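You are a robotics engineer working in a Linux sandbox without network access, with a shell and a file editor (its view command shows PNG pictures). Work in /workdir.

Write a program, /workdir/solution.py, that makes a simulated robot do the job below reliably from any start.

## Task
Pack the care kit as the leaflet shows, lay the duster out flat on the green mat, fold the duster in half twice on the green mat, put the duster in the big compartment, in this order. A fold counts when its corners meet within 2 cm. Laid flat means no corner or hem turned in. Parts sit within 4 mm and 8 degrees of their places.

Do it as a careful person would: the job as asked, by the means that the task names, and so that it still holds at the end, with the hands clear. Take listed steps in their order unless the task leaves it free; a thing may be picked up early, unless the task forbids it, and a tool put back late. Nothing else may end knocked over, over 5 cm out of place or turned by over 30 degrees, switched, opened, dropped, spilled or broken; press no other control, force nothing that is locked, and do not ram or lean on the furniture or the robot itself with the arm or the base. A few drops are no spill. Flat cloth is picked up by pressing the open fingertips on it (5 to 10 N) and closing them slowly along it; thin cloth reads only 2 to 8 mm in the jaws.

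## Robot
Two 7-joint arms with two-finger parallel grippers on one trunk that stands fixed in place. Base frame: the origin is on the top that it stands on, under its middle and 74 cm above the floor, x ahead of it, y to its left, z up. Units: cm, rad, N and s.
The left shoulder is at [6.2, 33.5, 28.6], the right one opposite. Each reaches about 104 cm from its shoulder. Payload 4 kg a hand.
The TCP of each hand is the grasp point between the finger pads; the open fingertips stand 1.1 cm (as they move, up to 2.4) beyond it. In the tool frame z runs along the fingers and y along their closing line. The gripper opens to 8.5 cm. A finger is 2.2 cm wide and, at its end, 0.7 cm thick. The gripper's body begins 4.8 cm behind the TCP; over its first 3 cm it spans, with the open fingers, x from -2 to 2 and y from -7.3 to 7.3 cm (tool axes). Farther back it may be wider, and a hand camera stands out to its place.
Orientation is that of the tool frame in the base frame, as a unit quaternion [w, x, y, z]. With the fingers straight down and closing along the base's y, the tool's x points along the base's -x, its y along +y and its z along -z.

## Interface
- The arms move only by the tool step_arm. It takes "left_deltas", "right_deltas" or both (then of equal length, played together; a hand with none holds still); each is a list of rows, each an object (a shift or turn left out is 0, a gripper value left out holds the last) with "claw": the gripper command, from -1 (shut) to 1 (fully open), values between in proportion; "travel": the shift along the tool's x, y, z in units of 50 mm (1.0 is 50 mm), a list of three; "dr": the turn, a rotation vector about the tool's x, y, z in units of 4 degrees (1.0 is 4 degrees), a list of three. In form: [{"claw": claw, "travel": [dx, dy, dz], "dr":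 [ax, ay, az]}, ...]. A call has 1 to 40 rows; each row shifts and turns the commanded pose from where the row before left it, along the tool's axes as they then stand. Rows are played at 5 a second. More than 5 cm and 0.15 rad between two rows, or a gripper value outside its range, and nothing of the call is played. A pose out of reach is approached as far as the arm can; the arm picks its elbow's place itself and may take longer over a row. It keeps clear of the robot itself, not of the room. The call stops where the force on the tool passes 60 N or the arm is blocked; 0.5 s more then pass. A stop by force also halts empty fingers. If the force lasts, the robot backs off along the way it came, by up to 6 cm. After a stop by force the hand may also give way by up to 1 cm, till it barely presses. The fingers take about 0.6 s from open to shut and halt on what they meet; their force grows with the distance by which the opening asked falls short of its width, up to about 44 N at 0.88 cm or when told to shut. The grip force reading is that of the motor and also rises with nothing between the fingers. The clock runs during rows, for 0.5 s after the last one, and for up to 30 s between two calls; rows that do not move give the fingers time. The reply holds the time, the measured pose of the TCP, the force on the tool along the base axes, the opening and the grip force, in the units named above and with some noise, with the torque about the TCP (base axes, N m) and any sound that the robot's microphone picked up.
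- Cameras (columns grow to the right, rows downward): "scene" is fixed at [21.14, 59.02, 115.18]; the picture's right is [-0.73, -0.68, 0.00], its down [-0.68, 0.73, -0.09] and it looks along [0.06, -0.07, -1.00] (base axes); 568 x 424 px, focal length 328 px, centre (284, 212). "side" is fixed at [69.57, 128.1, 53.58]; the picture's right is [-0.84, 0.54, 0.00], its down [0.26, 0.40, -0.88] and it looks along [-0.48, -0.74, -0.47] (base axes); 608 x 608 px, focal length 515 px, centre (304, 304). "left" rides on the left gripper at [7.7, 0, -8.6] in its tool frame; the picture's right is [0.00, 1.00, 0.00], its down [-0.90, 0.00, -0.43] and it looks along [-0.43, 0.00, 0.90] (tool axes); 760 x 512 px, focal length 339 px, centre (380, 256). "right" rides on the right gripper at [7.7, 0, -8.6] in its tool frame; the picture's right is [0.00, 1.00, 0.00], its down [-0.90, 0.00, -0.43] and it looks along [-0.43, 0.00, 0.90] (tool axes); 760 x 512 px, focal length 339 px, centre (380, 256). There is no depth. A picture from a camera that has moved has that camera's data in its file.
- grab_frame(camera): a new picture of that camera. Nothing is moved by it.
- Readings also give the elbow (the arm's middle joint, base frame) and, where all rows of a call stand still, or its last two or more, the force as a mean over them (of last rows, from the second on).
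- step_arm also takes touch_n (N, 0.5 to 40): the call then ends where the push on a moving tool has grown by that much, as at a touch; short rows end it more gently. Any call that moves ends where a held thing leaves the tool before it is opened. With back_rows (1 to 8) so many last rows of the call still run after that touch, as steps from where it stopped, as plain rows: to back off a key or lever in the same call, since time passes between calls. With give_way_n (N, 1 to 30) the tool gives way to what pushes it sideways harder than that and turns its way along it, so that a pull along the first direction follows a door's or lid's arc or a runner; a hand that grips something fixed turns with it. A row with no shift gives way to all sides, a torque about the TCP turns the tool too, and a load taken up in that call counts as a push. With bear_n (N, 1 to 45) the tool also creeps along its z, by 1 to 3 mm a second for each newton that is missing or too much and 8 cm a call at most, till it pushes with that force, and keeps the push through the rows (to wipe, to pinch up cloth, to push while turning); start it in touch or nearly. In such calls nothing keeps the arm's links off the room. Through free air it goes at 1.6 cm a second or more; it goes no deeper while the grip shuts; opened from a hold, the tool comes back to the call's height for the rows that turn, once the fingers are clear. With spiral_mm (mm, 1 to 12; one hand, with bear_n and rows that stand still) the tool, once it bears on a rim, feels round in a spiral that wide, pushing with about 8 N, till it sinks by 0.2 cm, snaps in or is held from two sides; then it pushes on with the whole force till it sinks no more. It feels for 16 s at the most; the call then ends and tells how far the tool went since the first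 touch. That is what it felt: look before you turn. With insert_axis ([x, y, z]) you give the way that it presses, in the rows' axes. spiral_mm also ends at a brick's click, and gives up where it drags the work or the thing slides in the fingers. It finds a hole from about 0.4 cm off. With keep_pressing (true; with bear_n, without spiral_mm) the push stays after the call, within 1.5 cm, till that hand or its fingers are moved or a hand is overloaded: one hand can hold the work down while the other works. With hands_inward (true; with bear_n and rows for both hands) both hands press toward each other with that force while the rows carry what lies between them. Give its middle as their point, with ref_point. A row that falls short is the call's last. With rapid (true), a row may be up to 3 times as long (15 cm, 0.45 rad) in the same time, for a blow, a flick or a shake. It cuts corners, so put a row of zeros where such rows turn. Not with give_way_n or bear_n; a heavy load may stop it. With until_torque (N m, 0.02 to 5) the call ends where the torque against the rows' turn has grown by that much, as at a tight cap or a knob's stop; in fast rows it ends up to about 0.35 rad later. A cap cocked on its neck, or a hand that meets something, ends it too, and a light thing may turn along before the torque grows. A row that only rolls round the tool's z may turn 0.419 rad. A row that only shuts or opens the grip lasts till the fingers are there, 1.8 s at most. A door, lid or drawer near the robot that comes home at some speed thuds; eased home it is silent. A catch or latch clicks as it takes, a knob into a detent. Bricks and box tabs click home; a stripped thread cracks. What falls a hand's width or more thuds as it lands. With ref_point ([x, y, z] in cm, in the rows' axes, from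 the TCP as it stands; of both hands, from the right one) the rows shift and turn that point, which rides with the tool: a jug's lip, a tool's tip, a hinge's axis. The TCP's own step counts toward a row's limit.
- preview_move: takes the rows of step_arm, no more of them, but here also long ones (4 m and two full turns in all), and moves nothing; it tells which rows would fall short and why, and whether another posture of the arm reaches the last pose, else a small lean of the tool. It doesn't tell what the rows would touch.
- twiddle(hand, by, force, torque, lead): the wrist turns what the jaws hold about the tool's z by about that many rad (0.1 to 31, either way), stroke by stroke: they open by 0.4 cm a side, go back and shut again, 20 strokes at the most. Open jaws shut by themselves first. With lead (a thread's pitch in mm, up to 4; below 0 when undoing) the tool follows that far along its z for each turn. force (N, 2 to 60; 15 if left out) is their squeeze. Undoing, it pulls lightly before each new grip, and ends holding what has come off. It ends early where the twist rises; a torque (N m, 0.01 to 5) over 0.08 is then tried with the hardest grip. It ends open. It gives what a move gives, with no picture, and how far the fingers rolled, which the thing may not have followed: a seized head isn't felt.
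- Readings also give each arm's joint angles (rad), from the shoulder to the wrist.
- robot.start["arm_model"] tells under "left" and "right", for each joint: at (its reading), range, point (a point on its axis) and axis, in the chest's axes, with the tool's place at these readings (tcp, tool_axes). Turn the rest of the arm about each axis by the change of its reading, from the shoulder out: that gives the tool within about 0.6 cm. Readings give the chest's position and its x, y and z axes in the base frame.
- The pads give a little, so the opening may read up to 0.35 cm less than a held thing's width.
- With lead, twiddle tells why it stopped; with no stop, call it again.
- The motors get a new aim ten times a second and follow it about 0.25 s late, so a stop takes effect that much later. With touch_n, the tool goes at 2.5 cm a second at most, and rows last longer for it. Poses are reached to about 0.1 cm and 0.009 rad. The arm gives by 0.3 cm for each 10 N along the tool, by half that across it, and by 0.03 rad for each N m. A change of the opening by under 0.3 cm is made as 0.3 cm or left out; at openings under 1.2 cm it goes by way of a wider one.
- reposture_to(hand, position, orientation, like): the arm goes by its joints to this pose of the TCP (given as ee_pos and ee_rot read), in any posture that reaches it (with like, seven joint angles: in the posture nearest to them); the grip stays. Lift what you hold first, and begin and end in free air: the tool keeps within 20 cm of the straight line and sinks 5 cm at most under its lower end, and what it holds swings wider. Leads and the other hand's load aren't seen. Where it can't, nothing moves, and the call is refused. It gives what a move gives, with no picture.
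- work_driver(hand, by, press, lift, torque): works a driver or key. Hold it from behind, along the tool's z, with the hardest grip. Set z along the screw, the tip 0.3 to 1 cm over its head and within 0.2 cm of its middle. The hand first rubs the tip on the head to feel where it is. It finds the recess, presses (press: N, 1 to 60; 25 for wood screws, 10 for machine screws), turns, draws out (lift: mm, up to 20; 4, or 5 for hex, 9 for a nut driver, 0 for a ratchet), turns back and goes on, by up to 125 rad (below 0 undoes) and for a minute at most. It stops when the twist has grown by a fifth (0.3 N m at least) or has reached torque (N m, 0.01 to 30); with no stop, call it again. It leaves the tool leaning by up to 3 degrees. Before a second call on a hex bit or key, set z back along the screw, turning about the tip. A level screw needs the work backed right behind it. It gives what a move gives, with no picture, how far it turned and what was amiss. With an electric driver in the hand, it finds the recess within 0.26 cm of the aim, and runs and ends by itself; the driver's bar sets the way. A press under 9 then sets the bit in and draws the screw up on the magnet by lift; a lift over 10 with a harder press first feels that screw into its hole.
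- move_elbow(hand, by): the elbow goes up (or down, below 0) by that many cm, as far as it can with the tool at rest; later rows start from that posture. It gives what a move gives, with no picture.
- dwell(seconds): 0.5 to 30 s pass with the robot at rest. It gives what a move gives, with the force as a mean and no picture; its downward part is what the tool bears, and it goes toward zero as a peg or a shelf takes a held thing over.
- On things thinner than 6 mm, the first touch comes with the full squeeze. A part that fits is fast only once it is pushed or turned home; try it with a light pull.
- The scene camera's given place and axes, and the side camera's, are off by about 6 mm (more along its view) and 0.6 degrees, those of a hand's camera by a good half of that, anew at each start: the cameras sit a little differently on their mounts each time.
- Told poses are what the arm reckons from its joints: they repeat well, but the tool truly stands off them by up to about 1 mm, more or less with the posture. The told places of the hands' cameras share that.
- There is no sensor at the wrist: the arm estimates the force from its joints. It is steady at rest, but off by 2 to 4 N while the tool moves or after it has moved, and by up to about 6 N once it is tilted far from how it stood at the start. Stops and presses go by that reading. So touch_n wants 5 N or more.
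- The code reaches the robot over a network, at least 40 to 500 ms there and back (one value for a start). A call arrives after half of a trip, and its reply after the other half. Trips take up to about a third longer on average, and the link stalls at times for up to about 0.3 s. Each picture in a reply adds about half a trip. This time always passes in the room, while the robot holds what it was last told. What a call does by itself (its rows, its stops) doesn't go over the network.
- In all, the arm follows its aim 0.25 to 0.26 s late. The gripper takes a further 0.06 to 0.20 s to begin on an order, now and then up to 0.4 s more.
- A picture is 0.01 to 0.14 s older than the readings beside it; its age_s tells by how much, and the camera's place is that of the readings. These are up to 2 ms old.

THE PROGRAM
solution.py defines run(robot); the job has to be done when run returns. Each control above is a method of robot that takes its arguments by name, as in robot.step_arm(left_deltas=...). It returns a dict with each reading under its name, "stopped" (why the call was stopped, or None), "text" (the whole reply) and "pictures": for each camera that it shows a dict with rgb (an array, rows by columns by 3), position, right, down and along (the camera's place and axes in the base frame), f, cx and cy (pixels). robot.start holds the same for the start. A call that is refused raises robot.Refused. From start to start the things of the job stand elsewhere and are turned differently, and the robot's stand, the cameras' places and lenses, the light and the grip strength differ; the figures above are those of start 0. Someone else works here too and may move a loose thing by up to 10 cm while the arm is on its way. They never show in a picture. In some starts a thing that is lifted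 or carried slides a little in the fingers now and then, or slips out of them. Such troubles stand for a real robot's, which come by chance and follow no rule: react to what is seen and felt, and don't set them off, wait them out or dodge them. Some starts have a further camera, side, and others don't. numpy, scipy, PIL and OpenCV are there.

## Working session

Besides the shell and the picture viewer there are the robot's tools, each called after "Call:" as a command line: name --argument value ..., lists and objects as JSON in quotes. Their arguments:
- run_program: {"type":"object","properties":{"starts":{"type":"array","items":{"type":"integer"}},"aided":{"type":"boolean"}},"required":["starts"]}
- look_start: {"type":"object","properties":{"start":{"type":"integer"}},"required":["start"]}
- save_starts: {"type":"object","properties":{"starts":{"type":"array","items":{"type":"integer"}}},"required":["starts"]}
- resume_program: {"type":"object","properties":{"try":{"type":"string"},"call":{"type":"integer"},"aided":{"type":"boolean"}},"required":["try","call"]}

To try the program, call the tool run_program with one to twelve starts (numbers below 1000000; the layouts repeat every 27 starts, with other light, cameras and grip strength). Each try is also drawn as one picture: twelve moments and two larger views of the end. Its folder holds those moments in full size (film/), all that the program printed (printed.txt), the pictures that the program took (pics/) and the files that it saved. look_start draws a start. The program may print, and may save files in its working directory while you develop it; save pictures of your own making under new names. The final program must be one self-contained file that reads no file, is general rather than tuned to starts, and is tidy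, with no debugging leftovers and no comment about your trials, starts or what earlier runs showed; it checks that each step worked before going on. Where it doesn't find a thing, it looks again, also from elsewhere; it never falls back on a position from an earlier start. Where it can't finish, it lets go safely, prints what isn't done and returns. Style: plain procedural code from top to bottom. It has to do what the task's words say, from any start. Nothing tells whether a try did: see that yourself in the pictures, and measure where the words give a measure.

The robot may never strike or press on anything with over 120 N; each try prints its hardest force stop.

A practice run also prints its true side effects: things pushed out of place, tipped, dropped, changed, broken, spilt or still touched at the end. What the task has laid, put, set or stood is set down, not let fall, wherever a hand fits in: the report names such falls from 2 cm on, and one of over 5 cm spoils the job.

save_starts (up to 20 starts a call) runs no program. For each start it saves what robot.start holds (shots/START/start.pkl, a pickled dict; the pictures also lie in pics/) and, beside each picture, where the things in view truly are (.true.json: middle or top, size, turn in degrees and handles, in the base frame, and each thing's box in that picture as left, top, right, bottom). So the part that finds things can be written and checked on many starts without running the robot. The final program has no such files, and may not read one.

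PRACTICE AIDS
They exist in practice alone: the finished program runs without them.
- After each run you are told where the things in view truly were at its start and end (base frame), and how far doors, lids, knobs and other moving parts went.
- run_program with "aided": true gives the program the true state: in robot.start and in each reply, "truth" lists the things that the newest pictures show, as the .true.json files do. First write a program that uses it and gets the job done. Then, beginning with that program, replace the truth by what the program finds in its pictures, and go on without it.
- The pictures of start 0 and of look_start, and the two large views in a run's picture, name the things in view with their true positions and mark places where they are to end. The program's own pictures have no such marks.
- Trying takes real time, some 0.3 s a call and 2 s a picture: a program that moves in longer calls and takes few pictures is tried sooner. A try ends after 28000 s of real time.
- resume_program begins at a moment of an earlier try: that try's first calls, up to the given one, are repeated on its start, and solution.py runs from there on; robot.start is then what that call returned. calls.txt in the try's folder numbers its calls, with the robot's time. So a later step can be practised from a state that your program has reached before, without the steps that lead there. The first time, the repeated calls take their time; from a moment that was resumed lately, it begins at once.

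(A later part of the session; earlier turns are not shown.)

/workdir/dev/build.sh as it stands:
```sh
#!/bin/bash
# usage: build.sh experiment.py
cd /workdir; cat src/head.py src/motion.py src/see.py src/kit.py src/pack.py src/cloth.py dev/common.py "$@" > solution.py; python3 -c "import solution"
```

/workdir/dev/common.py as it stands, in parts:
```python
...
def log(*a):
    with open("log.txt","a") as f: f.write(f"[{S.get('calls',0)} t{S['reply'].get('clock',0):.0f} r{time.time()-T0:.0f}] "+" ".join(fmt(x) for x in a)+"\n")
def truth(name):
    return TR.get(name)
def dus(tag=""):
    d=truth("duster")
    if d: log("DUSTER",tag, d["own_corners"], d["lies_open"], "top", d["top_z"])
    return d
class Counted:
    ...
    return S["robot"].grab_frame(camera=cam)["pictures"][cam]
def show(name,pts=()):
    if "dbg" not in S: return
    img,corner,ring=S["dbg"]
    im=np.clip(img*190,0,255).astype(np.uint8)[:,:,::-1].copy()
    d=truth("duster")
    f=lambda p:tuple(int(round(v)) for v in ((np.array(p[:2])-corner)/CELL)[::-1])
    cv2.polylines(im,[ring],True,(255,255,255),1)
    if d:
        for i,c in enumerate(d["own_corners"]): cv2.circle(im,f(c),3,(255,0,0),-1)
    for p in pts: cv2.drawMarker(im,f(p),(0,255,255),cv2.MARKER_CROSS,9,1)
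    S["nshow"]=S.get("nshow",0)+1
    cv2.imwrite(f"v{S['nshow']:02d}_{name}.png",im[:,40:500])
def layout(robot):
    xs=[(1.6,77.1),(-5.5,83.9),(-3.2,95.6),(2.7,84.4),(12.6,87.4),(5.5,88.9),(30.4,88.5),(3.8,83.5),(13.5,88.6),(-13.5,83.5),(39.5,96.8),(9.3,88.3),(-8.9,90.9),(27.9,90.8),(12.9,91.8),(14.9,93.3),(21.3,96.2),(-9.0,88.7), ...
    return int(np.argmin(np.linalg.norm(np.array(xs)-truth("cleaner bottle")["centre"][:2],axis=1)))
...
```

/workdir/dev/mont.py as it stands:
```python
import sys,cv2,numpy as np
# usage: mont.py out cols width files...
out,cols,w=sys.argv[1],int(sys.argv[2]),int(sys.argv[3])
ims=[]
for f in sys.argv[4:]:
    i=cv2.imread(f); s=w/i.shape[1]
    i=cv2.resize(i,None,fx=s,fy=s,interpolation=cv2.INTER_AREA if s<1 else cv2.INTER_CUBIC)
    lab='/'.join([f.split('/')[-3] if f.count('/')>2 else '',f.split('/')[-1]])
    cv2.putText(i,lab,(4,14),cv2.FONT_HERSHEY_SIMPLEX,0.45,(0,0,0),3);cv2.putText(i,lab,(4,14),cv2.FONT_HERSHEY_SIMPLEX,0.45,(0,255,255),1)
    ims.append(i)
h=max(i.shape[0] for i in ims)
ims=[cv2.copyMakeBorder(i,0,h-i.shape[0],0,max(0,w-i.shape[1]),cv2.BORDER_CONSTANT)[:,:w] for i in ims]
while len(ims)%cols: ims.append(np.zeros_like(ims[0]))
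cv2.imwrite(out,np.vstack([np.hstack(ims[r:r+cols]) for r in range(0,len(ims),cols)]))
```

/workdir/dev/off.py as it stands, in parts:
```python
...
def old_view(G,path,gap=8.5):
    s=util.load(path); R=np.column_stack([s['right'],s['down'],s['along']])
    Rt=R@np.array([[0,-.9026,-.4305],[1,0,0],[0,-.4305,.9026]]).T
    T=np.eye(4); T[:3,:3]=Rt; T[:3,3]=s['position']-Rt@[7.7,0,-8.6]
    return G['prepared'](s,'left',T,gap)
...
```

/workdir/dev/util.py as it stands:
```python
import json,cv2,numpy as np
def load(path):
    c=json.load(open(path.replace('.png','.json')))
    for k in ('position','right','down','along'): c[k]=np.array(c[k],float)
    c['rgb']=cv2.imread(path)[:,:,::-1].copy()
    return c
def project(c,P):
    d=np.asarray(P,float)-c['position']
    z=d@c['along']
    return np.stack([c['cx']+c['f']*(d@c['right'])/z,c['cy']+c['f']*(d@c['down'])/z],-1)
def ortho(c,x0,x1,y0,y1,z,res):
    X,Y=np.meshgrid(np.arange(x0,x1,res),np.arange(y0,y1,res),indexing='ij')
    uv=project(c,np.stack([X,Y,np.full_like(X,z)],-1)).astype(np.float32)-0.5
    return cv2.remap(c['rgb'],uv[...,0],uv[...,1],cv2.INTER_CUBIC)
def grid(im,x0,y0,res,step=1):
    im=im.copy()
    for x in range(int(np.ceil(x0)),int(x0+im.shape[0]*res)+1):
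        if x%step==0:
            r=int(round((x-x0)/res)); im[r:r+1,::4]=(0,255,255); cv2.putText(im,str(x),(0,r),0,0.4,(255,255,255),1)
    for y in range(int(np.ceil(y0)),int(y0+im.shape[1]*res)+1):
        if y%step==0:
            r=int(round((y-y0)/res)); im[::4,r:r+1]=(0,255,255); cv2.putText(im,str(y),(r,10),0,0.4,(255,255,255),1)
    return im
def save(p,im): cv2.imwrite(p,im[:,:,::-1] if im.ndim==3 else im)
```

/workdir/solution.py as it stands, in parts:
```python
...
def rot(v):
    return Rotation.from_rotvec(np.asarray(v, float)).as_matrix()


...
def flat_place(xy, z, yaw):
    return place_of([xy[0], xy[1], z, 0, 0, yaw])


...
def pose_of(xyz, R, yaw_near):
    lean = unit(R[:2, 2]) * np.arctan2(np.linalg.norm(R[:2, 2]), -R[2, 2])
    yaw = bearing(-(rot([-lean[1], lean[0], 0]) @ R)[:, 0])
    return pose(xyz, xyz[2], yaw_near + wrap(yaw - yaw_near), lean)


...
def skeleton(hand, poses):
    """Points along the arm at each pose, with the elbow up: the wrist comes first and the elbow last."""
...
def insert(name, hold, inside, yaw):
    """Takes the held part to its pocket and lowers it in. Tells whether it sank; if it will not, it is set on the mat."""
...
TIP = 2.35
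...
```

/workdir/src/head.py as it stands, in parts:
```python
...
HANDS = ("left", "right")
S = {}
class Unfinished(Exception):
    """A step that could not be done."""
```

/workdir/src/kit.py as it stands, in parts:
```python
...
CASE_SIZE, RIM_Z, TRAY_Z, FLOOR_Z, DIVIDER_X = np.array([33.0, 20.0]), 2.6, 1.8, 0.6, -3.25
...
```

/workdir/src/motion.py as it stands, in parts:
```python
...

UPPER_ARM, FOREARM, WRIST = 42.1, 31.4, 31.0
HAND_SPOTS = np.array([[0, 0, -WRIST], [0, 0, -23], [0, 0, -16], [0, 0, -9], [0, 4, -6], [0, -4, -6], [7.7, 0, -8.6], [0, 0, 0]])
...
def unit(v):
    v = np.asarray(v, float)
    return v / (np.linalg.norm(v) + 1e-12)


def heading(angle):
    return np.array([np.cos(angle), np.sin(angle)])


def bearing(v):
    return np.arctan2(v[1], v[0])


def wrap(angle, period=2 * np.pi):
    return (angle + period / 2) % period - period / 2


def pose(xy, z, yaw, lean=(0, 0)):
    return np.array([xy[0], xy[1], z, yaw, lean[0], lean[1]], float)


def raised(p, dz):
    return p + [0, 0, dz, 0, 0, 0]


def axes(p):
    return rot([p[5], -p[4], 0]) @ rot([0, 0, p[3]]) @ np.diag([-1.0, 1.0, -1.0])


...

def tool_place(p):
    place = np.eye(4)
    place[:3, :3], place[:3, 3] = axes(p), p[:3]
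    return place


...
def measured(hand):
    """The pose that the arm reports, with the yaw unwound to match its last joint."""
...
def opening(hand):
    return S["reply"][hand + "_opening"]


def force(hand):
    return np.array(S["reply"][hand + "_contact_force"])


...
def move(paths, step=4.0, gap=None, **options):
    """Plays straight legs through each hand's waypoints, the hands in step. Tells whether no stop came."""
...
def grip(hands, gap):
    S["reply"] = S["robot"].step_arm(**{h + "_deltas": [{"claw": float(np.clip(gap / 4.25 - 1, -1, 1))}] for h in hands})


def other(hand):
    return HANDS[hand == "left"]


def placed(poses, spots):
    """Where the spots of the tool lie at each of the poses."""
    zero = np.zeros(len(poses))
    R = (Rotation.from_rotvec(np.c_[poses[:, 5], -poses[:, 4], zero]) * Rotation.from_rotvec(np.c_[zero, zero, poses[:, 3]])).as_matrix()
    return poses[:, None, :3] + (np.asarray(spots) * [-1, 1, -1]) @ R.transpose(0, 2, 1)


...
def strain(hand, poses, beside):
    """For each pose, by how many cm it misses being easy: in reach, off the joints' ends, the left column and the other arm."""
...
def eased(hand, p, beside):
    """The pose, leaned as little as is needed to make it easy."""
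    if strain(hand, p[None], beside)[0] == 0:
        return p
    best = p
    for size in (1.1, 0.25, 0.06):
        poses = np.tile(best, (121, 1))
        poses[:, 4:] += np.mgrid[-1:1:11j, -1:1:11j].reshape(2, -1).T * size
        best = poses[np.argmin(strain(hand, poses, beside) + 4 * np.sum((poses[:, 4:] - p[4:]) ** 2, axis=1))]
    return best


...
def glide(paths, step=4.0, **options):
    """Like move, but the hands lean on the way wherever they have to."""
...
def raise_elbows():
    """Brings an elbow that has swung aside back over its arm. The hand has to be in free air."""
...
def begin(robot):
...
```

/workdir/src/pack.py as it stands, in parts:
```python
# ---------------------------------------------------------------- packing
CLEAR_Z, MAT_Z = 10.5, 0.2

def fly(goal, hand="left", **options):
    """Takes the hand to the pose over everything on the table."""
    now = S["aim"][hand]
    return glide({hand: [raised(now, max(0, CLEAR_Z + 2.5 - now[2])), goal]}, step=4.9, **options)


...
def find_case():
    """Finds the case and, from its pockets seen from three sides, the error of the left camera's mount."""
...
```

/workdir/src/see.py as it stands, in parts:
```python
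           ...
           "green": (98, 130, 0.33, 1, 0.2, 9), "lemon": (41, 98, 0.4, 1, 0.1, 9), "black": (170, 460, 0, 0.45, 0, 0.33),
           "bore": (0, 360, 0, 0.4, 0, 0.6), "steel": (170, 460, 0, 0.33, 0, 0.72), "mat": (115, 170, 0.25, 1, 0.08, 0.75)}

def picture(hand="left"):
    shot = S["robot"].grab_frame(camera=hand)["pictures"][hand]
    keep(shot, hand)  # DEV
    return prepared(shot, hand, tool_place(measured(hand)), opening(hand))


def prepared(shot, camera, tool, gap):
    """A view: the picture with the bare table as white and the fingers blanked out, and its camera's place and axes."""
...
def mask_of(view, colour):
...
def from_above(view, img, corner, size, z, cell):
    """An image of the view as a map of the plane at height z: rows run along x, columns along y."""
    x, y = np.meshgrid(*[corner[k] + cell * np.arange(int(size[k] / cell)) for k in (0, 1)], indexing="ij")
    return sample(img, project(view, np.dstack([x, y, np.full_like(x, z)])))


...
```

```bash
cd /workdir; grep -E "TRIAL|SHORT" runs/013_start6/log.txt | cut -c1-330; ls runs/013_start6/pics | tr '\n' ' '
```

```text
[4 t127 r274] TRIAL 0 0 1.56 4 F {right: 2.60, left: 5.00} open {right: 0.16, left: 0.24} {right: 0.16, left: 0.24} rel {right: [0.02 -0.15 -1.67], left: [-0.09 -0.09 -1.83]} z0 [0.40 0.40]
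[8 t131 r285] TRIAL after [[2.40 2.00 0.10] [1.10 0.70 -0.20]] 1.00 
[12 t141 r312] TRIAL 0 0 1.00 3 F {right: 6.00, left: 4.90} open {right: 0.16, left: 0.44} {right: 0.16, left: 0.32} rel {right: [0.02 -0.09 -2.20], left: [-0.44 -0.09 -2.78]} z0 [0.50 0.20]
[16 t145 r327] TRIAL after [[1.90 0.90 0.30] [1.60 1.00 -0.10]] 0.99 
[20 t154 r362] TRIAL 0 0 0.60 2.50 F {right: 5.70, left: 6.60} open {right: 0.00, left: 0.24} {right: 0.00, left: 0.24} rel {right: [-0.82 -1.28 -5.00], left: [-0.87 -0.08 -2.57]} z0 [0.80 0.10]
[24 t158 r372] TRIAL after [[2.10 1.20 -0.40] [1.90 1.30 0.00]] 0.99 
[28 t168 r397] TRIAL 0 0 2.30 3 F {right: 7.00, left: 2.90} open {right: 0.00, left: 0.04} {right: 0.00, left: 0.00} rel {right: [-3.00 -0.01 -5.19], left: [-2.05 0.35 -4.62]} z0 [0.40 0.10]
[32 t172 r408] TRIAL after [[0.60 -0.80 -0.20] [0.40 -0.30 0.50]] 0.97 
[36 t183 r438] TRIAL 0 90 2.00 3 F {right: 4.80, left: 3.00} open {right: 0.24, left: 0.08} {right: 0.24, left: 0.04} rel {right: [-1.77 0.01 -1.33], left: [-2.10 1.12 -4.55]} z0 [0.20 0.60]
[40 t187 r451] TRIAL after [[0.20 -0.10 1.10] [0.70 -1.00 0.30]] 0.96 
[44 t197 r476] TRIAL 0 90 2.00 5 F {right: 1.20, left: 1.00} open {right: 0.32, left: 0.00} {right: 0.32, left: 0.00} rel {right: [-2.03 -0.06 -0.35], left: [-2.26 1.39 -5.21]} z0 [1.30 0.90]
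[48 t200 r488] TRIAL after [[0.80 0.30 1.30] [0.90 -1.10 -0.50]] 0.90 
[52 t211 r529] TRIAL 0 45 1.80 3 F {right: 7.10, left: 1.10} open {right: 0.24, left: 0.04} {right: 0.24, left: 0.04} rel {right: [-0.39 0.53 -1.40], left: [-2.69 0.72 -7.01]} z0 [2.60 0.40]
[56 t215 r539] TRIAL after [[0.10 -1.20 -2.50] [1.00 -0.20 -1.80]] 0.92 
[60 t222 r554] TRIAL 0 -45 1.80 3 F {right: 4.00, left: 1.80} open {right: 0.20, left: 0.00} {right: 0.20, left: 0.00} rel {right: [-1.49 -1.40 -1.47], left: [-1.27 0.57 -8.06]} z0 [0.10 -1.40]
[64 t226 r564] TRIAL after [[0.20 -1.00 0.90] [-0.20 -0.90 -1.00]] 0.92 
[68 t240 r606] TRIAL 1 0 1.56 4 F {right: [8.00 0.27], left: [3.80 -2.60]} open {right: 0.40, left: 0.00} {right: 0.16, left: 0.00} rel {right: [-0.04 -0.41 -1.28], left: [-1.12 0.63 -10.70]} z0 [1.00 -2.40]
[71 t244 r619] TRIAL after [[1.50 -1.60 0.20] [-1.00 -2.90 -4.30]] 0.86 
[75 t251 r647] TRIAL 1 0 1.00 3 F {right: [8.80 0.20], left: [9.30 -0.11]} open {right: 0.00, left: 0.00} {right: 0.00, left: 0.00} rel {right: [-2.69 -0.93 -5.76], left: [-0.43 0.30 -13.24]} z0 [1.20 -6.70]
[78 t256 r662] TRIAL after [[-0.30 -3.50 -5.60] [-0.30 -1.80 -3.50]] 0.75 
[82 t267 r706] TRIAL 1 0 0.60 2.50 F {right: [8.10 0.16], left: [8.90 -0.08]} open {right: 0.00, left: 0.08} {right: 0.00, left: 0.04} rel {right: [-1.13 -1.00 -10.89], left: [0.40 0.22 -17.12]} z0 [-4.40 -10.20]
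[85 t271 r717] TRIAL after [[0.60 -0.20 -1.60] [-0.20 -0.70 -1.50]] 0.70 
[89 t283 r755] TRIAL 1 0 2.30 3 F {right: [7.20 0.17], left: [7.40 -0.06]} open {right: 0.00, left: 0.20} {right: 0.00, left: 0.20} rel {right: [1.09 -0.90 -13.61], left: [-1.46 -0.60 -13.45]} z0 [-6.00 -11.70]
[92 t287 r769] TRIAL after [[-0.80 3.40 -5.50] [0.70 4.00 -1.20]] 0.58 
[96 t300 r811] TRIAL 1 90 2.00 3 F {right: [7.80 0.23], left: [7.90 -0.11]} open {right: 0.48, left: 0.00} {right: 0.08, left: 0.00} rel {right: [-3.56 0.66 -14.57], left: [0.27 0.09 -20.59]} z0 [-11.50 -12.90]
[99 t305 r823] TRIAL after [[2.00 -5.80 -0.50] [-0.60 -6.60 -6.40]] 0.47 
[103 t313 r839] TRIAL 1 90 2.00 5 F {right: [6.50 -0.03], left: [8.80 -0.21]} open {right: 0.00, left: 0.00} {right: 0.00, left: 0.00} rel {right: [18.42 0.45 -78.70], left: [-13.92 -13.85 -79.20]} z0 [-12.00 -19.30]
[106 t316 r844] TRIAL after [[-7.60 18.80 -61.80] [-5.20 17.40 -54.60]] 0.43 
[110 t325 r852] TRIAL 1 45 1.80 3 F {right: [0.50 0.07], left: [4.30 -0.01]} open {right: 1.56, left: 1.76} {right: 1.88, left: 1.76} rel {right: [-2.06 0.26 -79.47], left: [-1.86 -0.05 -79.42]} z0 [-73.80 -73.90]
[113 t329 r855] SHORT {right: [[39.75 29.92 3.19 0.68 0.12 0.09] [39.76 31.99 3.13 0.67 0.12 0.09] [1.01 1.23 -0.39 0.68 0.47 1.15 2.52]], left: [[41.43 59.89 3.05 -4.03 0.00 0.00] [41.23 57.46 3.11 -4.03 -0.00 0.00] [-3.06 -1.12 -1.85 1.89 -1.20 1.19 2.56]]} None left hand out of reach, approached as far as the arm can: row 2 (
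[113 t329 r855] TRIAL after [[0.00 0.00 0.00] [0.00 0.00 0.00]] 0.43 left hand out of reach, approached as far as the arm can: row 2 (row 2: the arm would meet the other arm; short by 0.4 cm and 0.0 rad)
[117 t338 r866] SHORT {right: [[39.51 33.70 5.77 -0.89 -0.19 0.23] [39.46 33.70 4.04 -0.89 -0.19 0.23] [0.92 1.32 -0.35 0.46 0.06 1.28 1.24]], left: [[41.01 55.91 5.55 -2.46 0.00 0.00] [40.95 55.93 4.18 -2.46 0.00 0.00] [-3.02 -1.08 -1.85 1.92 -1.17 1.17 0.97]]} stopped in row 3 (right hand): the held thing left the tool; the co
[117 t338 r866] TRIAL 1 -45 1.80 3 F {right: [8.00 -0.00], left: [7.10 -0.02]} open {right: 0.00, left: 0.00} {right: 0.00, left: 0.00} rel {right: [-1.80 -0.06 -77.84], left: [-1.79 0.06 -78.08]} z0 [-73.80 -73.90]
[120 t342 r869] SHORT {right: [[39.48 29.70 3.27 -0.89 -0.19 0.23] [39.48 30.76 3.31 -0.89 -0.19 0.23] [0.86 1.23 -0.36 0.70 0.06 1.14 1.25]], left: [[41.43 59.89 3.05 -2.46 0.00 0.00] [41.29 58.30 3.09 -2.46 -0.00 0.00] [-3.06 -1.20 -1.76 1.87 -1.25 1.29 1.03]]} None left hand out of reach, approached as far as the arm can: row
[120 t342 r869] TRIAL after [[0.00 0.00 0.00] [0.00 0.00 0.00]] 0.43 left hand out of reach, approached as far as the arm can: row 3 (row 3: the arm would meet the other arm; short by 0.6 cm and 0.0 rad)
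062_left.json 062_left.png 068_left.json 068_left.png 077_left.json 077_left.png 086_left.json 086_left.png 096_left.json 096_left.png 105_left.json 105_left.png 115_left.json 115_left.png 124_left.json 124_left.png 133_left.json 133_left.png 
```

```bash
cd /workdir; python3 - <<'EOF'
import cv2,numpy as np
ims=[cv2.imread(f'runs/013_start6/pics/{n}_left.png')[150:512,160:600] for n in ('068','077','086','096')]
ims=[cv2.resize(i,None,fx=1.5,fy=1.5,interpolation=cv2.INTER_CUBIC) for i in ims]
cv2.imwrite('pics/a.png',np.vstack([np.hstack(ims[:2]),np.hstack(ims[2:])]))
EOF
```

```text
(no output)
```

View /workdir/pics/a.png

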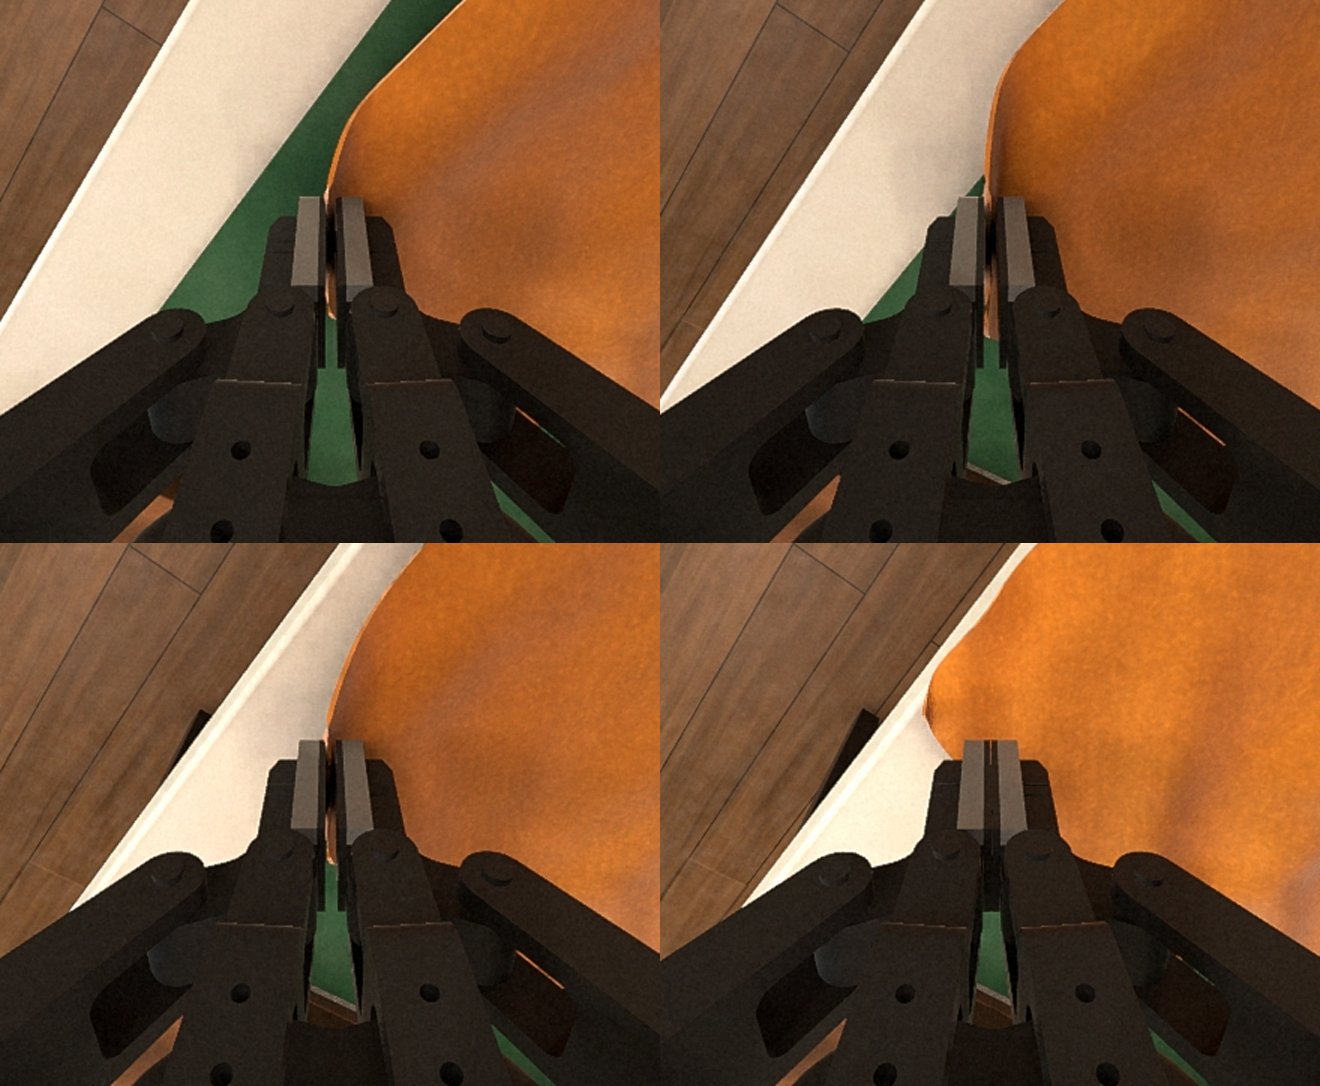

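```bash
cd /workdir; python3 - <<'EOF'
import re
s=open('src/motion.py').read()
s=s.replace('''UPPER_ARM, FOREARM, WRIST = 42.1, 31.4, 31.0''','''UPPER_ARM, FOREARM, WRIST, TIP = 42.1, 31.4, 31.0, 2.35''')
s=s.replace('''    """The pose, leaned as little as is needed to make it easy."""''','''    """The pose, leaned about the fingertips as little as is needed to make it easy."""''')
s=s.replace('''        poses[:, 4:] += np.mgrid[-1:1:11j, -1:1:11j].reshape(2, -1).T * size
''','''        poses[:, 4:] += np.mgrid[-1:1:11j, -1:1:11j].reshape(2, -1).T * size
        poses[:, :3] += tips_of(p) - placed(poses, [(0, 0, TIP)])[:, 0]
''')
s=s.replace('''def tool_place(p):''','''def tips_of(p):
    return p[:3] + TIP * axes(p)[:, 2]


def tool_place(p):''')
open('src/motion.py','w').write(s)
s=open('src/see.py').read()
s=s.replace('''"mat": (115, 170, 0.25, 1, 0.08, 0.75)}''','''"mat": (115, 170, 0.25, 1, 0.08, 0.75),
           "table": (0, 360, 0, 0.25, 0.45, 9), "duster": (12, 52, 0.33, 1, 0.12, 9)}''')
open('src/see.py','w').write(s)
EOF
cat > src/cloth.py <<'EOF'

# ---------------------------------------------------------------- seeing the duster
# An outline is a counter-clockwise ring of points, STEP apart. A tip is a convex corner of it.
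SIDE, CELL, STEP = 29.8, 0.15, 0.25


def across(v):
    return np.array([-v[1], v[0]])


def overview(x, y):
    """A picture from high over this spot, with the right arm out of the way."""
    fly(pose((32, -16), 22, -np.pi / 2), "right")
    fly(pose((x - 6.3, y), 37, -np.pi, (0.15, 0)), gap=8.5)
    raise_elbows()
    return picture()


def largest_patch(mask):
    rings = cv2.findContours(np.uint8(mask), cv2.RETR_EXTERNAL, cv2.CHAIN_APPROX_NONE)[0]
    return max(rings, key=cv2.contourArea, default=np.zeros((1, 1, 2), np.int32))[:, 0, ::-1]


def find_mat():
    """Finds the middle of the green mat and the table's front edge."""
    for shift in ((12, -28), (18, -36), (6, -22)):
        view = overview(*S["case"][:2, 3] + shift)
        corner = view["at"][:2] - 45
        green, pale = [from_above(view, mask_of(view, colour), corner, (90, 90), 0.1, CELL) > 0.5 for colour in ("mat", "table")]
        ring = corner + CELL * largest_patch(cv2.morphologyEx(np.uint8(green), cv2.MORPH_OPEN, np.ones((9, 9))))
        if np.all(np.abs(np.ptp(ring, axis=0) - 2 * MAT_HALF) < 2):
            S["mat"] = (ring.min(0) + ring.max(0)) / 2
            S["edge"] = corner[0] + CELL * np.flatnonzero(pale[:, 200:400].mean(1) > 0.5).max()
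            log("MAT", S["mat"], S["edge"], truth("green mat") and truth("green mat")["top"])  # DEV
            return
    raise Unfinished("the green mat was not found")


def outline_in(view, z=0.4):
    """The outline of the duster where it lies on the table, or None."""
    corner = np.array([0, S["mat"][1] - 56])
    size = (S["edge"] - 0.2, S["case"][1, 3] - CASE_SIZE[1] / 2 - 0.6 - corner[1])
    mask = from_above(view, mask_of(view, "duster"), corner, size, z, CELL) > 0.5
    ring = corner + CELL * largest_patch(cv2.morphologyEx(np.uint8(mask), cv2.MORPH_OPEN, np.ones((3, 3))))
    if abs(area(ring)) < 40:
        return None
    ring = ndimage.gaussian_filter1d(ring[::int(np.sign(area(ring)))], 1.5, axis=0, mode="wrap")
    run = np.r_[0, np.cumsum(np.linalg.norm(np.diff(ring, axis=0), axis=1))]
    return np.column_stack([np.interp(np.arange(0, run[-1], STEP), run, c) for c in ring.T])


def area(ring):
    return cv2.contourArea(ring.astype(np.float32), oriented=True)


def tips_on(ring):
    """The outline's tips, each with its index, point, angle, way into the cloth and the ways of its two sides."""
    def arm(sign, near, far):
        ways = np.roll(ring, -sign * far, 0) - np.roll(ring, -sign * near, 0)
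        return np.arctan2(ways[:, 1], ways[:, 0])

    sharp = (arm(-1, 0, 10) - arm(1, 0, 10)) % (2 * np.pi)
    ahead, behind = arm(1, 3, 18), arm(-1, 3, 18)
    angle = (behind - ahead + 0.5) % (2 * np.pi) - 0.5
    peaks = np.flatnonzero((sharp == ndimage.minimum_filter1d(sharp, 21, mode="wrap")) & (sharp < 2.5))
    return [dict(k=k, at=ring[k], angle=angle[k], way=heading(ahead[k] + angle[k] / 2), ahead=heading(ahead[k]), behind=heading(behind[k]))
            for k in peaks]


def bow(ring, a, b):
    """How far the outline strays from the straight line on its way from one tip to another."""
    between = np.roll(ring, -a["k"], 0)[:(b["k"] - a["k"]) % len(ring) + 1]
    return np.abs((between - a["at"]) @ across(unit(b["at"] - a["at"]))).max()


def look_at_duster():
    view = overview(S["edge"] - 12, S["mat"][1] - 10)
    return outline_in(view)


def box_of(ring):
    """The corners of the four-sided figure that fits the outline's sides, counter-clockwise from the near right one."""
    corners = cv2.boxPoints(cv2.minAreaRect(ring.astype(np.float32))).astype(float)
    corners = corners[np.argsort(bearing((corners - corners.mean(0)).T))]
    for _ in range(2):
        lines = []
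        for a, b in zip(corners, np.roll(corners, -1, 0)):
            along, off = (ring - a) @ (b - a) / np.sum((b - a) ** 2), (ring - a) @ across(unit(b - a))
            side = ring[(np.abs(along - 0.5) < 0.4) & (np.abs(off) < 4)]
            line = cv2.fitLine(np.float32(side if len(side) > 9 else [a, b]), cv2.DIST_HUBER, 0.2, 0.01, 0.01).ravel()
            lines.append(np.r_[across(line[:2]), across(line[:2]) @ line[2:]])
        corners = np.array([np.linalg.lstsq(np.array([p, q])[:, :2], [p[2], q[2]], rcond=None)[0] for p, q in zip(np.roll(lines, 1, 0), lines)])
    return corners


def lies_flat(ring):
    corners = box_of(ring)
    sides = np.linalg.norm(corners - np.roll(corners, 1, 0), axis=1)
    blunt = distance.cdist(corners, ring).min(1)
    log("flat?", area(ring), sides, blunt)  # DEV
    return area(ring) > 0.95 * SIDE ** 2 and sides.min() > SIDE - 1.5 and blunt.max() < 1.0


# ---------------------------------------------------------------- handling the duster

def surface(point):
    return MAT_Z * np.all(np.abs(point - S["mat"]) < MAT_HALF)


def upright_at(point, z, yaw):
    return pose(point, z + TIP, yaw)


def low_pose(hand, point, z, yaw, beside, slack):
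    """The easiest pose with both shut fingertips at the point and the height z, within about the slack of the yaw; its cost first."""
    swing, lean = [a.ravel() for a in np.meshgrid(np.linspace(-1.2, 1.2, 17), np.linspace(-0.75, 0.75, 21))]
    way = heading(yaw + swing).T
    back = TIP * np.sin(lean) - np.clip(lean * 2, -0.5, 0.5)
    poses = np.column_stack([point - way * back[:, None], z + TIP * np.cos(lean) + 1.1 * np.abs(np.sin(lean)), yaw + swing, way * lean[:, None]])
    cost = 3 * strain(hand, poses, beside) + 3 * np.abs(lean) + 0.5 * np.abs(swing) + 4 * np.maximum(0, np.abs(swing) - slack)
    return cost.min(), poses[cost.argmin()]


def plan_pinch(hand, tip, depth, end, turn, beside):
    """The cost and the pose of a pinch so deep in from the tip, if the hand is to turn so far on its way to the end."""
    point, plans = tip["at"] + depth * tip["way"], []
    for yaw in wrap(bearing(tip["way"]) - np.pi / 2, np.pi) + np.arange(-2, 2) * np.pi:
        cost, p = low_pose(hand, point, surface(point), yaw, beside, 0.15)
        plans.append((cost + 0.7 * low_pose(hand, end, 1, yaw + turn, S["aim"][other(hand)] + [0, 0, 99, 0, 0, 0], 0.4)[0], p))
    return min(plans, key=lambda plan: plan[0])


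def held():
    return [hand for hand in HANDS if 0.1 < opening(hand) < 2]


def pinch(poses, ways, gap):
    """With one fingertip pressed on the cloth at the pose, the other comes from outside of the tip and gathers it. Lifts a little."""
    starts = {}
    for hand, p in poses.items():
        closing = heading(p[3] + np.pi / 2)
        starts[hand] = p - np.r_[closing * np.sign(closing @ ways[hand]) * gap / 2, 0, 0, 0, 0]
    for hand in sorted(poses):
        fly(raised(starts[hand], 10), hand, gap=gap)
    raise_elbows()
    move({h: [raised(p, 3), raised(p, 1.5), raised(p, 0.6), raised(p, 0)] for h, p in starts.items()})
    log("set", {h: force(h) for h in poses})  # DEV
    move({h: [S["aim"][h]] * 2 + list(np.linspace(starts[h], p, 7)[1:]) + [p] * 2 for h, p in poses.items()},
         gap=[gap] * 2 + list(np.linspace(gap, 0, 7)[1:].round(2)) + [0] * 2, bear_n=7)
    log("pinched", {h: (opening(h), force(h)[2], measured(h)[2] - poses[h][2]) for h in poses})  # DEV
    move({h: [raised(p, 2.5)] for h, p in poses.items()}, step=1)
    S["aim"].update({h: measured(h) for h in poses})
    return held()


def let_go(hands, sweeps=None):
    grip(hands, 3)
    if sweeps:
        move({h: [S["aim"][h] + np.r_[sweeps[h], 0, 0, 0, 0]] for h in hands}, step=1.5)
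    glide({h: [raised(S["aim"][h], 9)] for h in hands}, step=3)


def trail_ends(hand):
    lane, y = S["edge"] - 16, S["mat"][1]
    return np.array([(lane, y - 32), (lane, y + 4)])[::1 if hand == "left" else -1]


def trail(hand):
    """Lets the duster hang from one hand and draws it down along the table, so that it lies stretched out."""
    let_go([other(hand)])
    fly(pose((30, S["mat"][1] + 26), 30, -2.2) if hand == "right" else pose((32, -16), 22, -np.pi / 2), other(hand))
    start, end = trail_ends(hand)
    now, way = S["aim"][hand], unit(end - start)
    yaw = np.clip(now[3], -4.2, -0.6)
    if glide({hand: [upright_at(now[:2], max(now[2], 22), now[3]), upright_at((start[0], now[1]), 42, yaw), upright_at(start, 42, yaw)]}):
        glide({hand: [upright_at(start + 3 * way, 32, yaw), upright_at(start + 14 * way, 17, yaw), upright_at(end - 5 * way, 2.5, yaw),
                      upright_at(end, 1.2, yaw)]}, step=3)
    dus("trailed")  # DEV
    let_go([hand])


def lay_ends(span, final):
    """Where the hands end when they have drawn the duster onto the table."""
    right = np.array([14.0, min(S["mat"][1] - 14.5, 27.5)] if final else [16.0, min(S["mat"][1] + 5 - span, 22)])
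    return {"right": right, "left": right + (0, span)}


def span_now():
    return tips_of(S["aim"]["left"])[:2] - tips_of(S["aim"]["right"])[:2]


def spread(final, extra=0):
    """Lets the duster hang taut between the hands and draws it over the table's front edge toward the robot. Tells whether both held on."""
    line, middle = span_now(), np.mean([tips_of(S["aim"][h])[:2] for h in HANDS], axis=0)
    span, turn, yaws = np.linalg.norm(line), wrap(np.pi / 2 - bearing(line)), {h: S["aim"][h][3] for h in HANDS}
    hang, sign = np.array([S["edge"] - 9, S["mat"][1] - 13]), {"left": 1, "right": -1}
    ends = lay_ends(span, final)
    turns = {h: low_pose(h, ends[h], 1, yaws[h] + turn - sign[h] * extra, raised(S["aim"][other(h)], 99), 0.4)[1][3] - yaws[h] for h in HANDS}
    if not glide({h: [upright_at(middle + t * (hang - middle) + sign[h] * span / 2 * heading(bearing(line) + t * turn), z, yaws[h] + t * turns[h])
                      for t, z in ((0, 12), (0.25, 22), (0.5, 29), (0.75, 33), (1, 34))] for h in HANDS}):
        return False
    before = span  # DEV
    move({h: [S["aim"][h] + [0, sign[h] * (42 - span) / 2, 0, 0, 0, 0]] for h in HANDS}, step=0.5, touch_n=6)
    log("stretched", before, span_now(), {h: (force(h), opening(h)) for h in HANDS}, S["reply"]["stopped"], [np.subtract(truth("duster")["own_corners"], tips_of(S["aim"][h])) for h in HANDS][0] if False else "")  # DEV
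    dus("hanging")  # DEV
    if len(held()) < 2:
        return False
    span = np.linalg.norm(span_now()) - 1.0
    ends, yaws = lay_ends(span, final and span < 28), {h: S["aim"][h][3] for h in HANDS}
    last = {h: low_pose(h, ends[h], 0.8, yaws[h], raised(S["aim"][other(h)], 99), 0.4)[1] for h in HANDS}
    edge = S["edge"]
    return glide({h: [upright_at((x, ends[h][1]), z, yaws[h]) for x, z in ((edge - 9, 34), (edge + 2, 34), (edge + 1, 22), (edge - 9, 10), (22, 3))]
                  + [last[h]] for h in HANDS}, step=3) and len(held()) == 2


def promise(ring, a, b):
    """How likely it is that the duster opens out between these tips, and whether they look like the ends of a hem."""
    length, way = np.linalg.norm(b["at"] - a["at"]), unit(b["at"] - a["at"])
    pointed = sum(np.interp(tip["angle"], [0.3, 1.0, 1.7, 2.2], [0.5, 1, 1, 0]) for tip in (a, b))
    sides = max(min(a["ahead"] @ way, -b["behind"] @ way), min(a["behind"] @ way, -b["ahead"] @ way))
    straight = min(bow(ring, a, b), bow(ring, b, a)) < 1.8
    fits = np.interp(length, [18, 24, 28, 31, 33, 42], [-1, 0, 1.5, 1.5, 0.3, 0.3])
    again = all(min(np.linalg.norm(tip["at"] - spot) for spot in S["left at"]) < 6 for tip in (a, b))
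    hem = 27.5 < length < 31.5 and (straight or sides > 0.95) and pointed > 1.7
    return pointed + fits + hem * (1 + 0.5 * straight) - 1.5 * again, hem


def choose_pair(ring, tips):
    """The best plan for two hands: their poses, the ways into the cloth, and whether the duster is to end on the mat; or None."""
    pairs = [(promise(ring, a, b), a, b) for a, b in itertools.combinations(tips, 2) if np.linalg.norm(a["at"] - b["at"]) > 22]
    best = (-9, None)
    for (mark, hem), *pair in sorted(pairs, key=lambda pair: -pair[0][0])[:4]:
        for ends in (dict(zip(HANDS, pair)), dict(zip(HANDS, pair[::-1]))):
            line = ends["left"]["at"] - ends["right"]["at"]
            turn, goals = wrap(np.pi / 2 - bearing(line)), lay_ends(np.linalg.norm(line) - 5, hem)
            if abs(turn) < 2:
                poses, cost = {"left": eased("left", upright_at(ends["left"]["at"], 0, -np.pi / 2), S["aim"]["right"])}, 0
                for hand in ("right", "left"):
                    more, poses[hand] = plan_pinch(hand, ends[hand], 3.8, goals[hand], turn, poses[other(hand)])
                    cost += more
                log("pair", [t["at"] for t in pair], mark, hem, cost)  # DEV
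                if mark - 0.15 * cost > best[0] and cost < 14:
                    best = mark - 0.15 * cost, (poses, {hand: ends[hand]["way"] for hand in HANDS}, hem)
                    S["chosen"] = ends  # DEV
    return best[1]


def choose_one(ring, tips):
    plans = [(plan_pinch(hand, tip, 4.5, trail_ends(hand)[1], 0, S["aim"][other(hand)] + [0, 0, 99, 0, 0, 0]), hand, tip) for hand in HANDS for tip in tips]
    (_, p), hand, tip = min(plans, key=lambda plan: 0.3 * plan[0][0] + plan[2]["angle"] + (plan[1] == "right") + 0.5 * np.random.rand())
    S["chosen"] = {hand: tip}  # DEV
    return {hand: p}, {hand: tip["way"]}
EOF
sed -i 's/^CLEAR_Z, MAT_Z = 10.5, 0.2/CLEAR_Z, MAT_Z, MAT_HALF = 10.5, 0.2, 17.9/' src/pack.py
python3 - <<'EOF'
s=open('/workdir/dev/common.py').read()
a=s.index('def show('); b=s.index('def layout(')
s=s[:a]+'''def show(name,ring,tips=(),chosen=None):
    import pickle
    S["nshow"]=S.get("nshow",0)+1
    v=S["last view"]; corner=np.array([0,S["mat"][1]-50]); c=0.2
    im=np.clip(np.nan_to_num(from_above(v,v["img"],corner,(50,72),0.4,c),nan=.3)*190,0,255).astype(np.uint8)[:,:,::-1].copy()
    f=lambda p:tuple(int(round(x)) for x in ((np.array(p[:2])-corner)/c)[::-1])
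    d=truth("duster")
    if ring is not None: cv2.polylines(im,[np.int32([f(p) for p in ring])],True,(255,255,255),1)
    if d:
        for i,p in enumerate(d["own_corners"]): cv2.putText(im,str(i),(f(p)[0]-4,f(p)[1]+4),0,0.4,(255,0,0),2)
    for t in tips: cv2.line(im,f(t["at"]),f(t["at"]-2*t["way"]),(0,0,0),1)
    for h,t in (chosen or {}).items(): cv2.circle(im,f(t["at"]),8,(0,0,255) if h=="right" else (255,255,0),2)
    cv2.putText(im,f"{S['nshow']} {name} {d and d['lies_open']}",(3,245),0,0.45,(255,255,255),1)
    cv2.imwrite(f"v{S['nshow']:02d}.png",im)
    with open("states.pkl","ab") as fh: pickle.dump(dict(n=S["nshow"],name=name,ring=ring,truth=d,chosen=chosen,k=S.get("nkeep"),left_at=S.get("left at"),call=S.get("calls")),fh)
'''+s[b:]
open('/workdir/dev/common.py','w').write(s)
s=open('/workdir/src/see.py').read()
s=s.replace('''    return prepared(shot, hand, tool_place(measured(hand)), opening(hand))
''','''    S["last view"] = prepared(shot, hand, tool_place(measured(hand)), opening(hand))  # DEV
    return prepared(shot, hand, tool_place(measured(hand)), opening(hand))
''')
open('/workdir/src/see.py','w').write(s)
EOF
cat > dev/e10.py <<'EOF'
def corners(): return np.array(truth("duster")["own_corners"])
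def rel(tag):
    c=corners(); log("HOLD",tag,{h:(opening(h),np.sort(np.linalg.norm(c-tips_of(measured(h)),axis=1))[:2]) for h in HANDS})
def flatten(rounds,V):
    S["left at"]=[np.zeros(2)]
    for k in range(rounds):
        ring=look_at_duster(); dus("seen")
        if ring is None: show("none",None); return None
        tips=tips_on(ring)
        if lies_flat(ring) and np.linalg.norm(ring.mean(0)-(26,min(S["mat"][1],42)))<4.5: show("FLAT",ring,tips); return ring
        plan=choose_pair(ring,tips)
        if plan:
            show("hem" if plan[2] else "pair",ring,tips,S["chosen"])
            got=pinch(plan[0],plan[1],5.0); rel("two")
            if len(got)==2:
                ok=spread(plan[2])
                if ok:
                    dus("laid"); S["left at"]=[tips_of(S["aim"][h])[:2] for h in HANDS]
                    let_go(HANDS,{"right":np.array([-2,-2.]),"left":np.array([-2,2.])} if V%2 else None); continue
                if S["aim"]["left"][2]>8 and held(): trail(held()[0]); continue
            elif got:
                move({got[0]:[plan[0][got[0]]+[0,0,.5,0,0,0]]})
            let_go(HANDS)
        else:
            poses,ways=choose_one(ring,tips); show("one",ring,tips,S["chosen"])
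            if "right" in poses: fly(pose((30,S["mat"][1]+26),30,-2.2))
            got=pinch(poses,ways,6.0); rel("one")
            trail(got[0]) if got else let_go(list(poses))
        S["left at"]=[np.zeros(2)]
def run(robot):
    begin(Counted(robot)); V=layout(robot)
    fly(pose((32,-16),22,-np.pi/2),"right")
    find_case(); find_mat()
    flatten(8,V)
    log("END")
EOF
dev/build.sh dev/e10.py; grep -n "def keep" -A6 dev/common.py | cut -c1-200
```

```text
53:def keep(shot,hand):
54-    import pickle,inspect
55-    S["nkeep"]=S.get("nkeep",0)+1
56-    d={k:v for k,v in shot.items() if k!="rgb"}
57-    d.update(png=cv2.imencode(".png",shot["rgb"])[1],hand=hand,tool=tool_place(measured(hand)),gap=opening(hand),truth=dict(TR),mount=dict(S["mount"]),white=dict(S["white"]),case=S.get("case"),part
58-    pickle.dump(d,open(f"k{S['nkeep']:03d}.pkl","wb"))
59-def trace(x):
```

```bash
cd /workdir; cat > dev/mock.py <<'EOF'
"""a kinematic stand-in for the robot: pictures are drawn from a polygon, to catch coding errors"""
import sys,pickle,numpy as np,cv2,os
sys.path.insert(0,'/workdir')
from scipy.spatial.transform import Rotation
import solution as G
class Mock:
    class Refused(Exception): pass
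    def __init__(s):
        s.start=pickle.load(open('/workdir/shots/0/start.pkl','rb')); s.r={k:v for k,v in s.start.items()}; s.r['text']=''; s.r['stopped']=None
        s.yaw={h:None for h in G.HANDS}; s.n=0; s.hold=0.25
        s.start['truth']=[dict(name='duster',own_corners=[[0,0,0]]*4,lies_open=0,top_z=0)]
    def step_arm(s,left_deltas=None,right_deltas=None,**o):
        for h,rows in (('left',left_deltas),('right',right_deltas)):
            if not rows: continue
            assert len(rows)<=40
            p=np.array(s.r[h+'_ee_pos'],float); R=Rotation.from_quat(np.roll(s.r[h+'_ee_rot'],-1)).as_matrix()
            if s.yaw[h] is None: s.yaw[h]=G.S['aim'][h][3]
            for k,row in enumerate(rows):
                if o.get('touch_n')==6 and k>2: s.r['stopped']='touch'; break
                t=np.array(row.get('travel',[0,0,0]))*5; d=np.array(row.get('dr',[0,0,0]))*np.radians(4)
                assert np.linalg.norm(t)<=5.001 and np.linalg.norm(d)<=.1501,(t,d)
                p=p+R@t; R=R@G.rot(d); q=G.pose_of(p,R,s.yaw[h]); s.yaw[h]=q[3]
                if 'claw' in row: s.r[h+'_opening']=max(s.hold,(row['claw']+1)*4.25)
                st=G.strain(h,q[None],G.S['aim'][G.other(h)])[0]
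                if st>1.5 and not (left_deltas and right_deltas): print('strain',h,q.round(2),round(st,1))
            else: s.r['stopped']=None
            s.r[h+'_ee_pos']=p.tolist(); s.r[h+'_ee_rot']=np.roll(Rotation.from_matrix(R).as_quat(),1).tolist()
            az=G.bearing(p-G.WRIST*R[:,2]-G.S['shoulder'][h]); j=list(s.r[h+'_joint angles']); j[6]=(s.yaw[h]-az+np.pi)*(-1 if h=='left' else 1); s.r[h+'_joint angles']=j
            s.r[h+'_elbow']=G.skeleton(h,G.pose_of(p,R,s.yaw[h])[None])[0,-1].tolist()
        s.r['clock']+=0.6+0.2*len(left_deltas or right_deltas)
        return dict(s.r)
def poly_ring(P):
    P=np.array(P,float); P=np.vstack([P,P[:1]]); run=np.r_[0,np.cumsum(np.linalg.norm(np.diff(P,axis=0),axis=1))]
    return np.column_stack([np.interp(np.arange(0,run[-1],G.STEP),run,c) for c in P.T])
EOF
cat > dev/t12.py <<'EOF'
import sys; sys.path.insert(0,'/workdir/dev')
from mock import *
import off,glob,time
os.makedirs('/tmp/m',exist_ok=True); os.chdir('/tmp/m'); os.system('rm -f *')
G.begin(G.Counted(Mock())); S=G.S
S.update(mat=np.array([22.7,43]),edge=45.0,case=G.flat_place((23.7,72.5),0,0))
pics=sorted(glob.glob('/workdir/runs/009_start[346]/pics/0[0-9][1-9]_left.png'))[:12]
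it=iter(pics)
def pic(hand='left'):
    S['white']={}; S['last view']=off.old_view(vars(G),next(it)); return S['last view']
G.picture=pic
t=time.time(); G.flatten(12,1); print(time.time()-t, S['reply']['clock'])
EOF
python3 dev/t12.py 2>&1 | tail -30; cd /tmp/m; python3 /workdir/dev/mont.py /workdir/pics/a.png 4 360 v*.png; grep -E "pair|flat\?" log.txt | cut -c1-150 | head -40
```

```text
4.284438371658325 392.4
[2 t9 r0] flat? 163.61 [11.01 13.93 17.92 9.82] [1.11 1.25 0.48 0.20]
[15 t33 r0] flat? 317.39 [17.86 22.41 39.83 15.94] [4.43 9.50 2.40 0.21]
[15 t33 r0] pair [[38.67 26.65] [33.15 52.60]] 2.49 False 1.57
[15 t33 r0] pair [[33.15 52.60] [21.63 26.46]] 2.39 False 1.21
[15 t33 r0] pair [[33.52 18.17] [33.15 52.60]] 1.84 False 1.05
[28 t69 r1] flat? 311.25 [28.08 12.03 31.80 12.60] [2.00 2.01 5.00 2.11]
[28 t69 r1] pair [[32.18 16.85] [26.79 47.52]] 1.89 False 0.79
[28 t69 r1] pair [[28.77 16.66] [26.79 47.52]] 1.79 False 0.79
[28 t69 r1] pair [[32.18 16.85] [31.35 49.87]] 1.77 False 1.05
[28 t69 r1] pair [[28.77 16.66] [31.35 49.87]] 1.59 False 1.00
[41 t101 r1] flat? 590.49 [27.44 29.99 29.83 15.69] [2.18 3.07 2.03 0.75]
[41 t101 r1] pair [[35.35 31.89] [27.54 59.79]] 2.50 False 1.64
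[41 t101 r1] pair [[35.35 31.89] [13.68 52.67]] 2.50 False 1.79
[41 t101 r1] pair [[37.78 35.63] [13.68 52.67]] 2.50 False 2.12
[41 t101 r1] pair [[14.04 25.61] [27.54 59.79]] 2.30 False 1.41
[54 t135 r1] flat? 734.57 [29.46 23.90 29.41 26.18] [0.33 0.54 0.61 0.20]
[54 t135 r1] pair [[12.04 23.11] [11.92 52.74]] 5.00 True 2.29
[54 t135 r1] pair [[34.70 20.58] [37.84 49.37]] 5.00 True 1.57
[54 t135 r1] pair [[37.84 49.37] [11.92 52.74]] 2.80 False 8.26
[54 t135 r2] pair [[37.84 49.37] [11.92 52.74]] 2.80 False 5.41
[54 t135 r2] pair [[12.04 23.11] [37.84 49.37]] 2.30 False 1.29
[67 t168 r2] flat? 577.12 [30.20 18.30 30.05 21.39] [0.93 0.10 2.24 0.12]
[67 t168 r2] pair [[27.75 26.84] [23.81 56.44]] 5.00 True 0.94
[67 t168 r2] pair [[44.48 31.17] [42.22 60.63]] 3.14 False 1.97
[67 t168 r2] pair [[27.75 26.84] [42.22 60.63]] 2.28 False 0.84
[67 t168 r2] pair [[44.48 31.17] [23.81 56.44]] 2.16 False 1.13
[80 t203 r2] flat? 180.61 [11.75 17.68 12.46 12.70] [1.62 0.57 0.59 1.31]
[93 t227 r2] flat? 312.01 [18.96 18.28 27.29 13.13] [1.54 2.30 1.82 0.67]
[93 t227 r2] pair [[22.52 26.72] [30.22 54.33]] 3.42 False 0.94
[93 t227 r3] pair [[29.82 27.20] [30.22 54.33]] 2.09 False 1.10
[106 t262 r3] flat? 333.14 [25.24 11.55 29.33 20.95] [0.56 1.55 3.32 0.89]
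[106 t262 r3] pair [[30.98 15.14] [37.03 51.17]] 2.21 False 0.79
[106 t262 r3] pair [[25.36 28.52] [37.03 51.17]] 1.46 False 1.10
[106 t262 r3] pair [[30.98 15.14] [24.99 39.32]] 1.46 False 1.63
[119 t293 r3] flat? 565.68 [25.95 29.56 25.53 29.60] [0.20 1.02 1.13 10.93]
[119 t293 r3] pair [[39.23 35.69] [13.42 53.90]] 3.09 False 2.02
[119 t293 r3] pair [[12.54 25.46] [13.42 53.90]] 3.00 False 2.07
[119 t293 r3] pair [[12.54 25.46] [39.23 35.69]] 2.95 False 10.87
[119 t293 r3] pair [[12.54 25.46] [39.23 35.69]] 2.95 False 2.09
[119 t293 r3] pair [[39.23 35.69] [29.89 59.04]] 2.37 False 2.41
```

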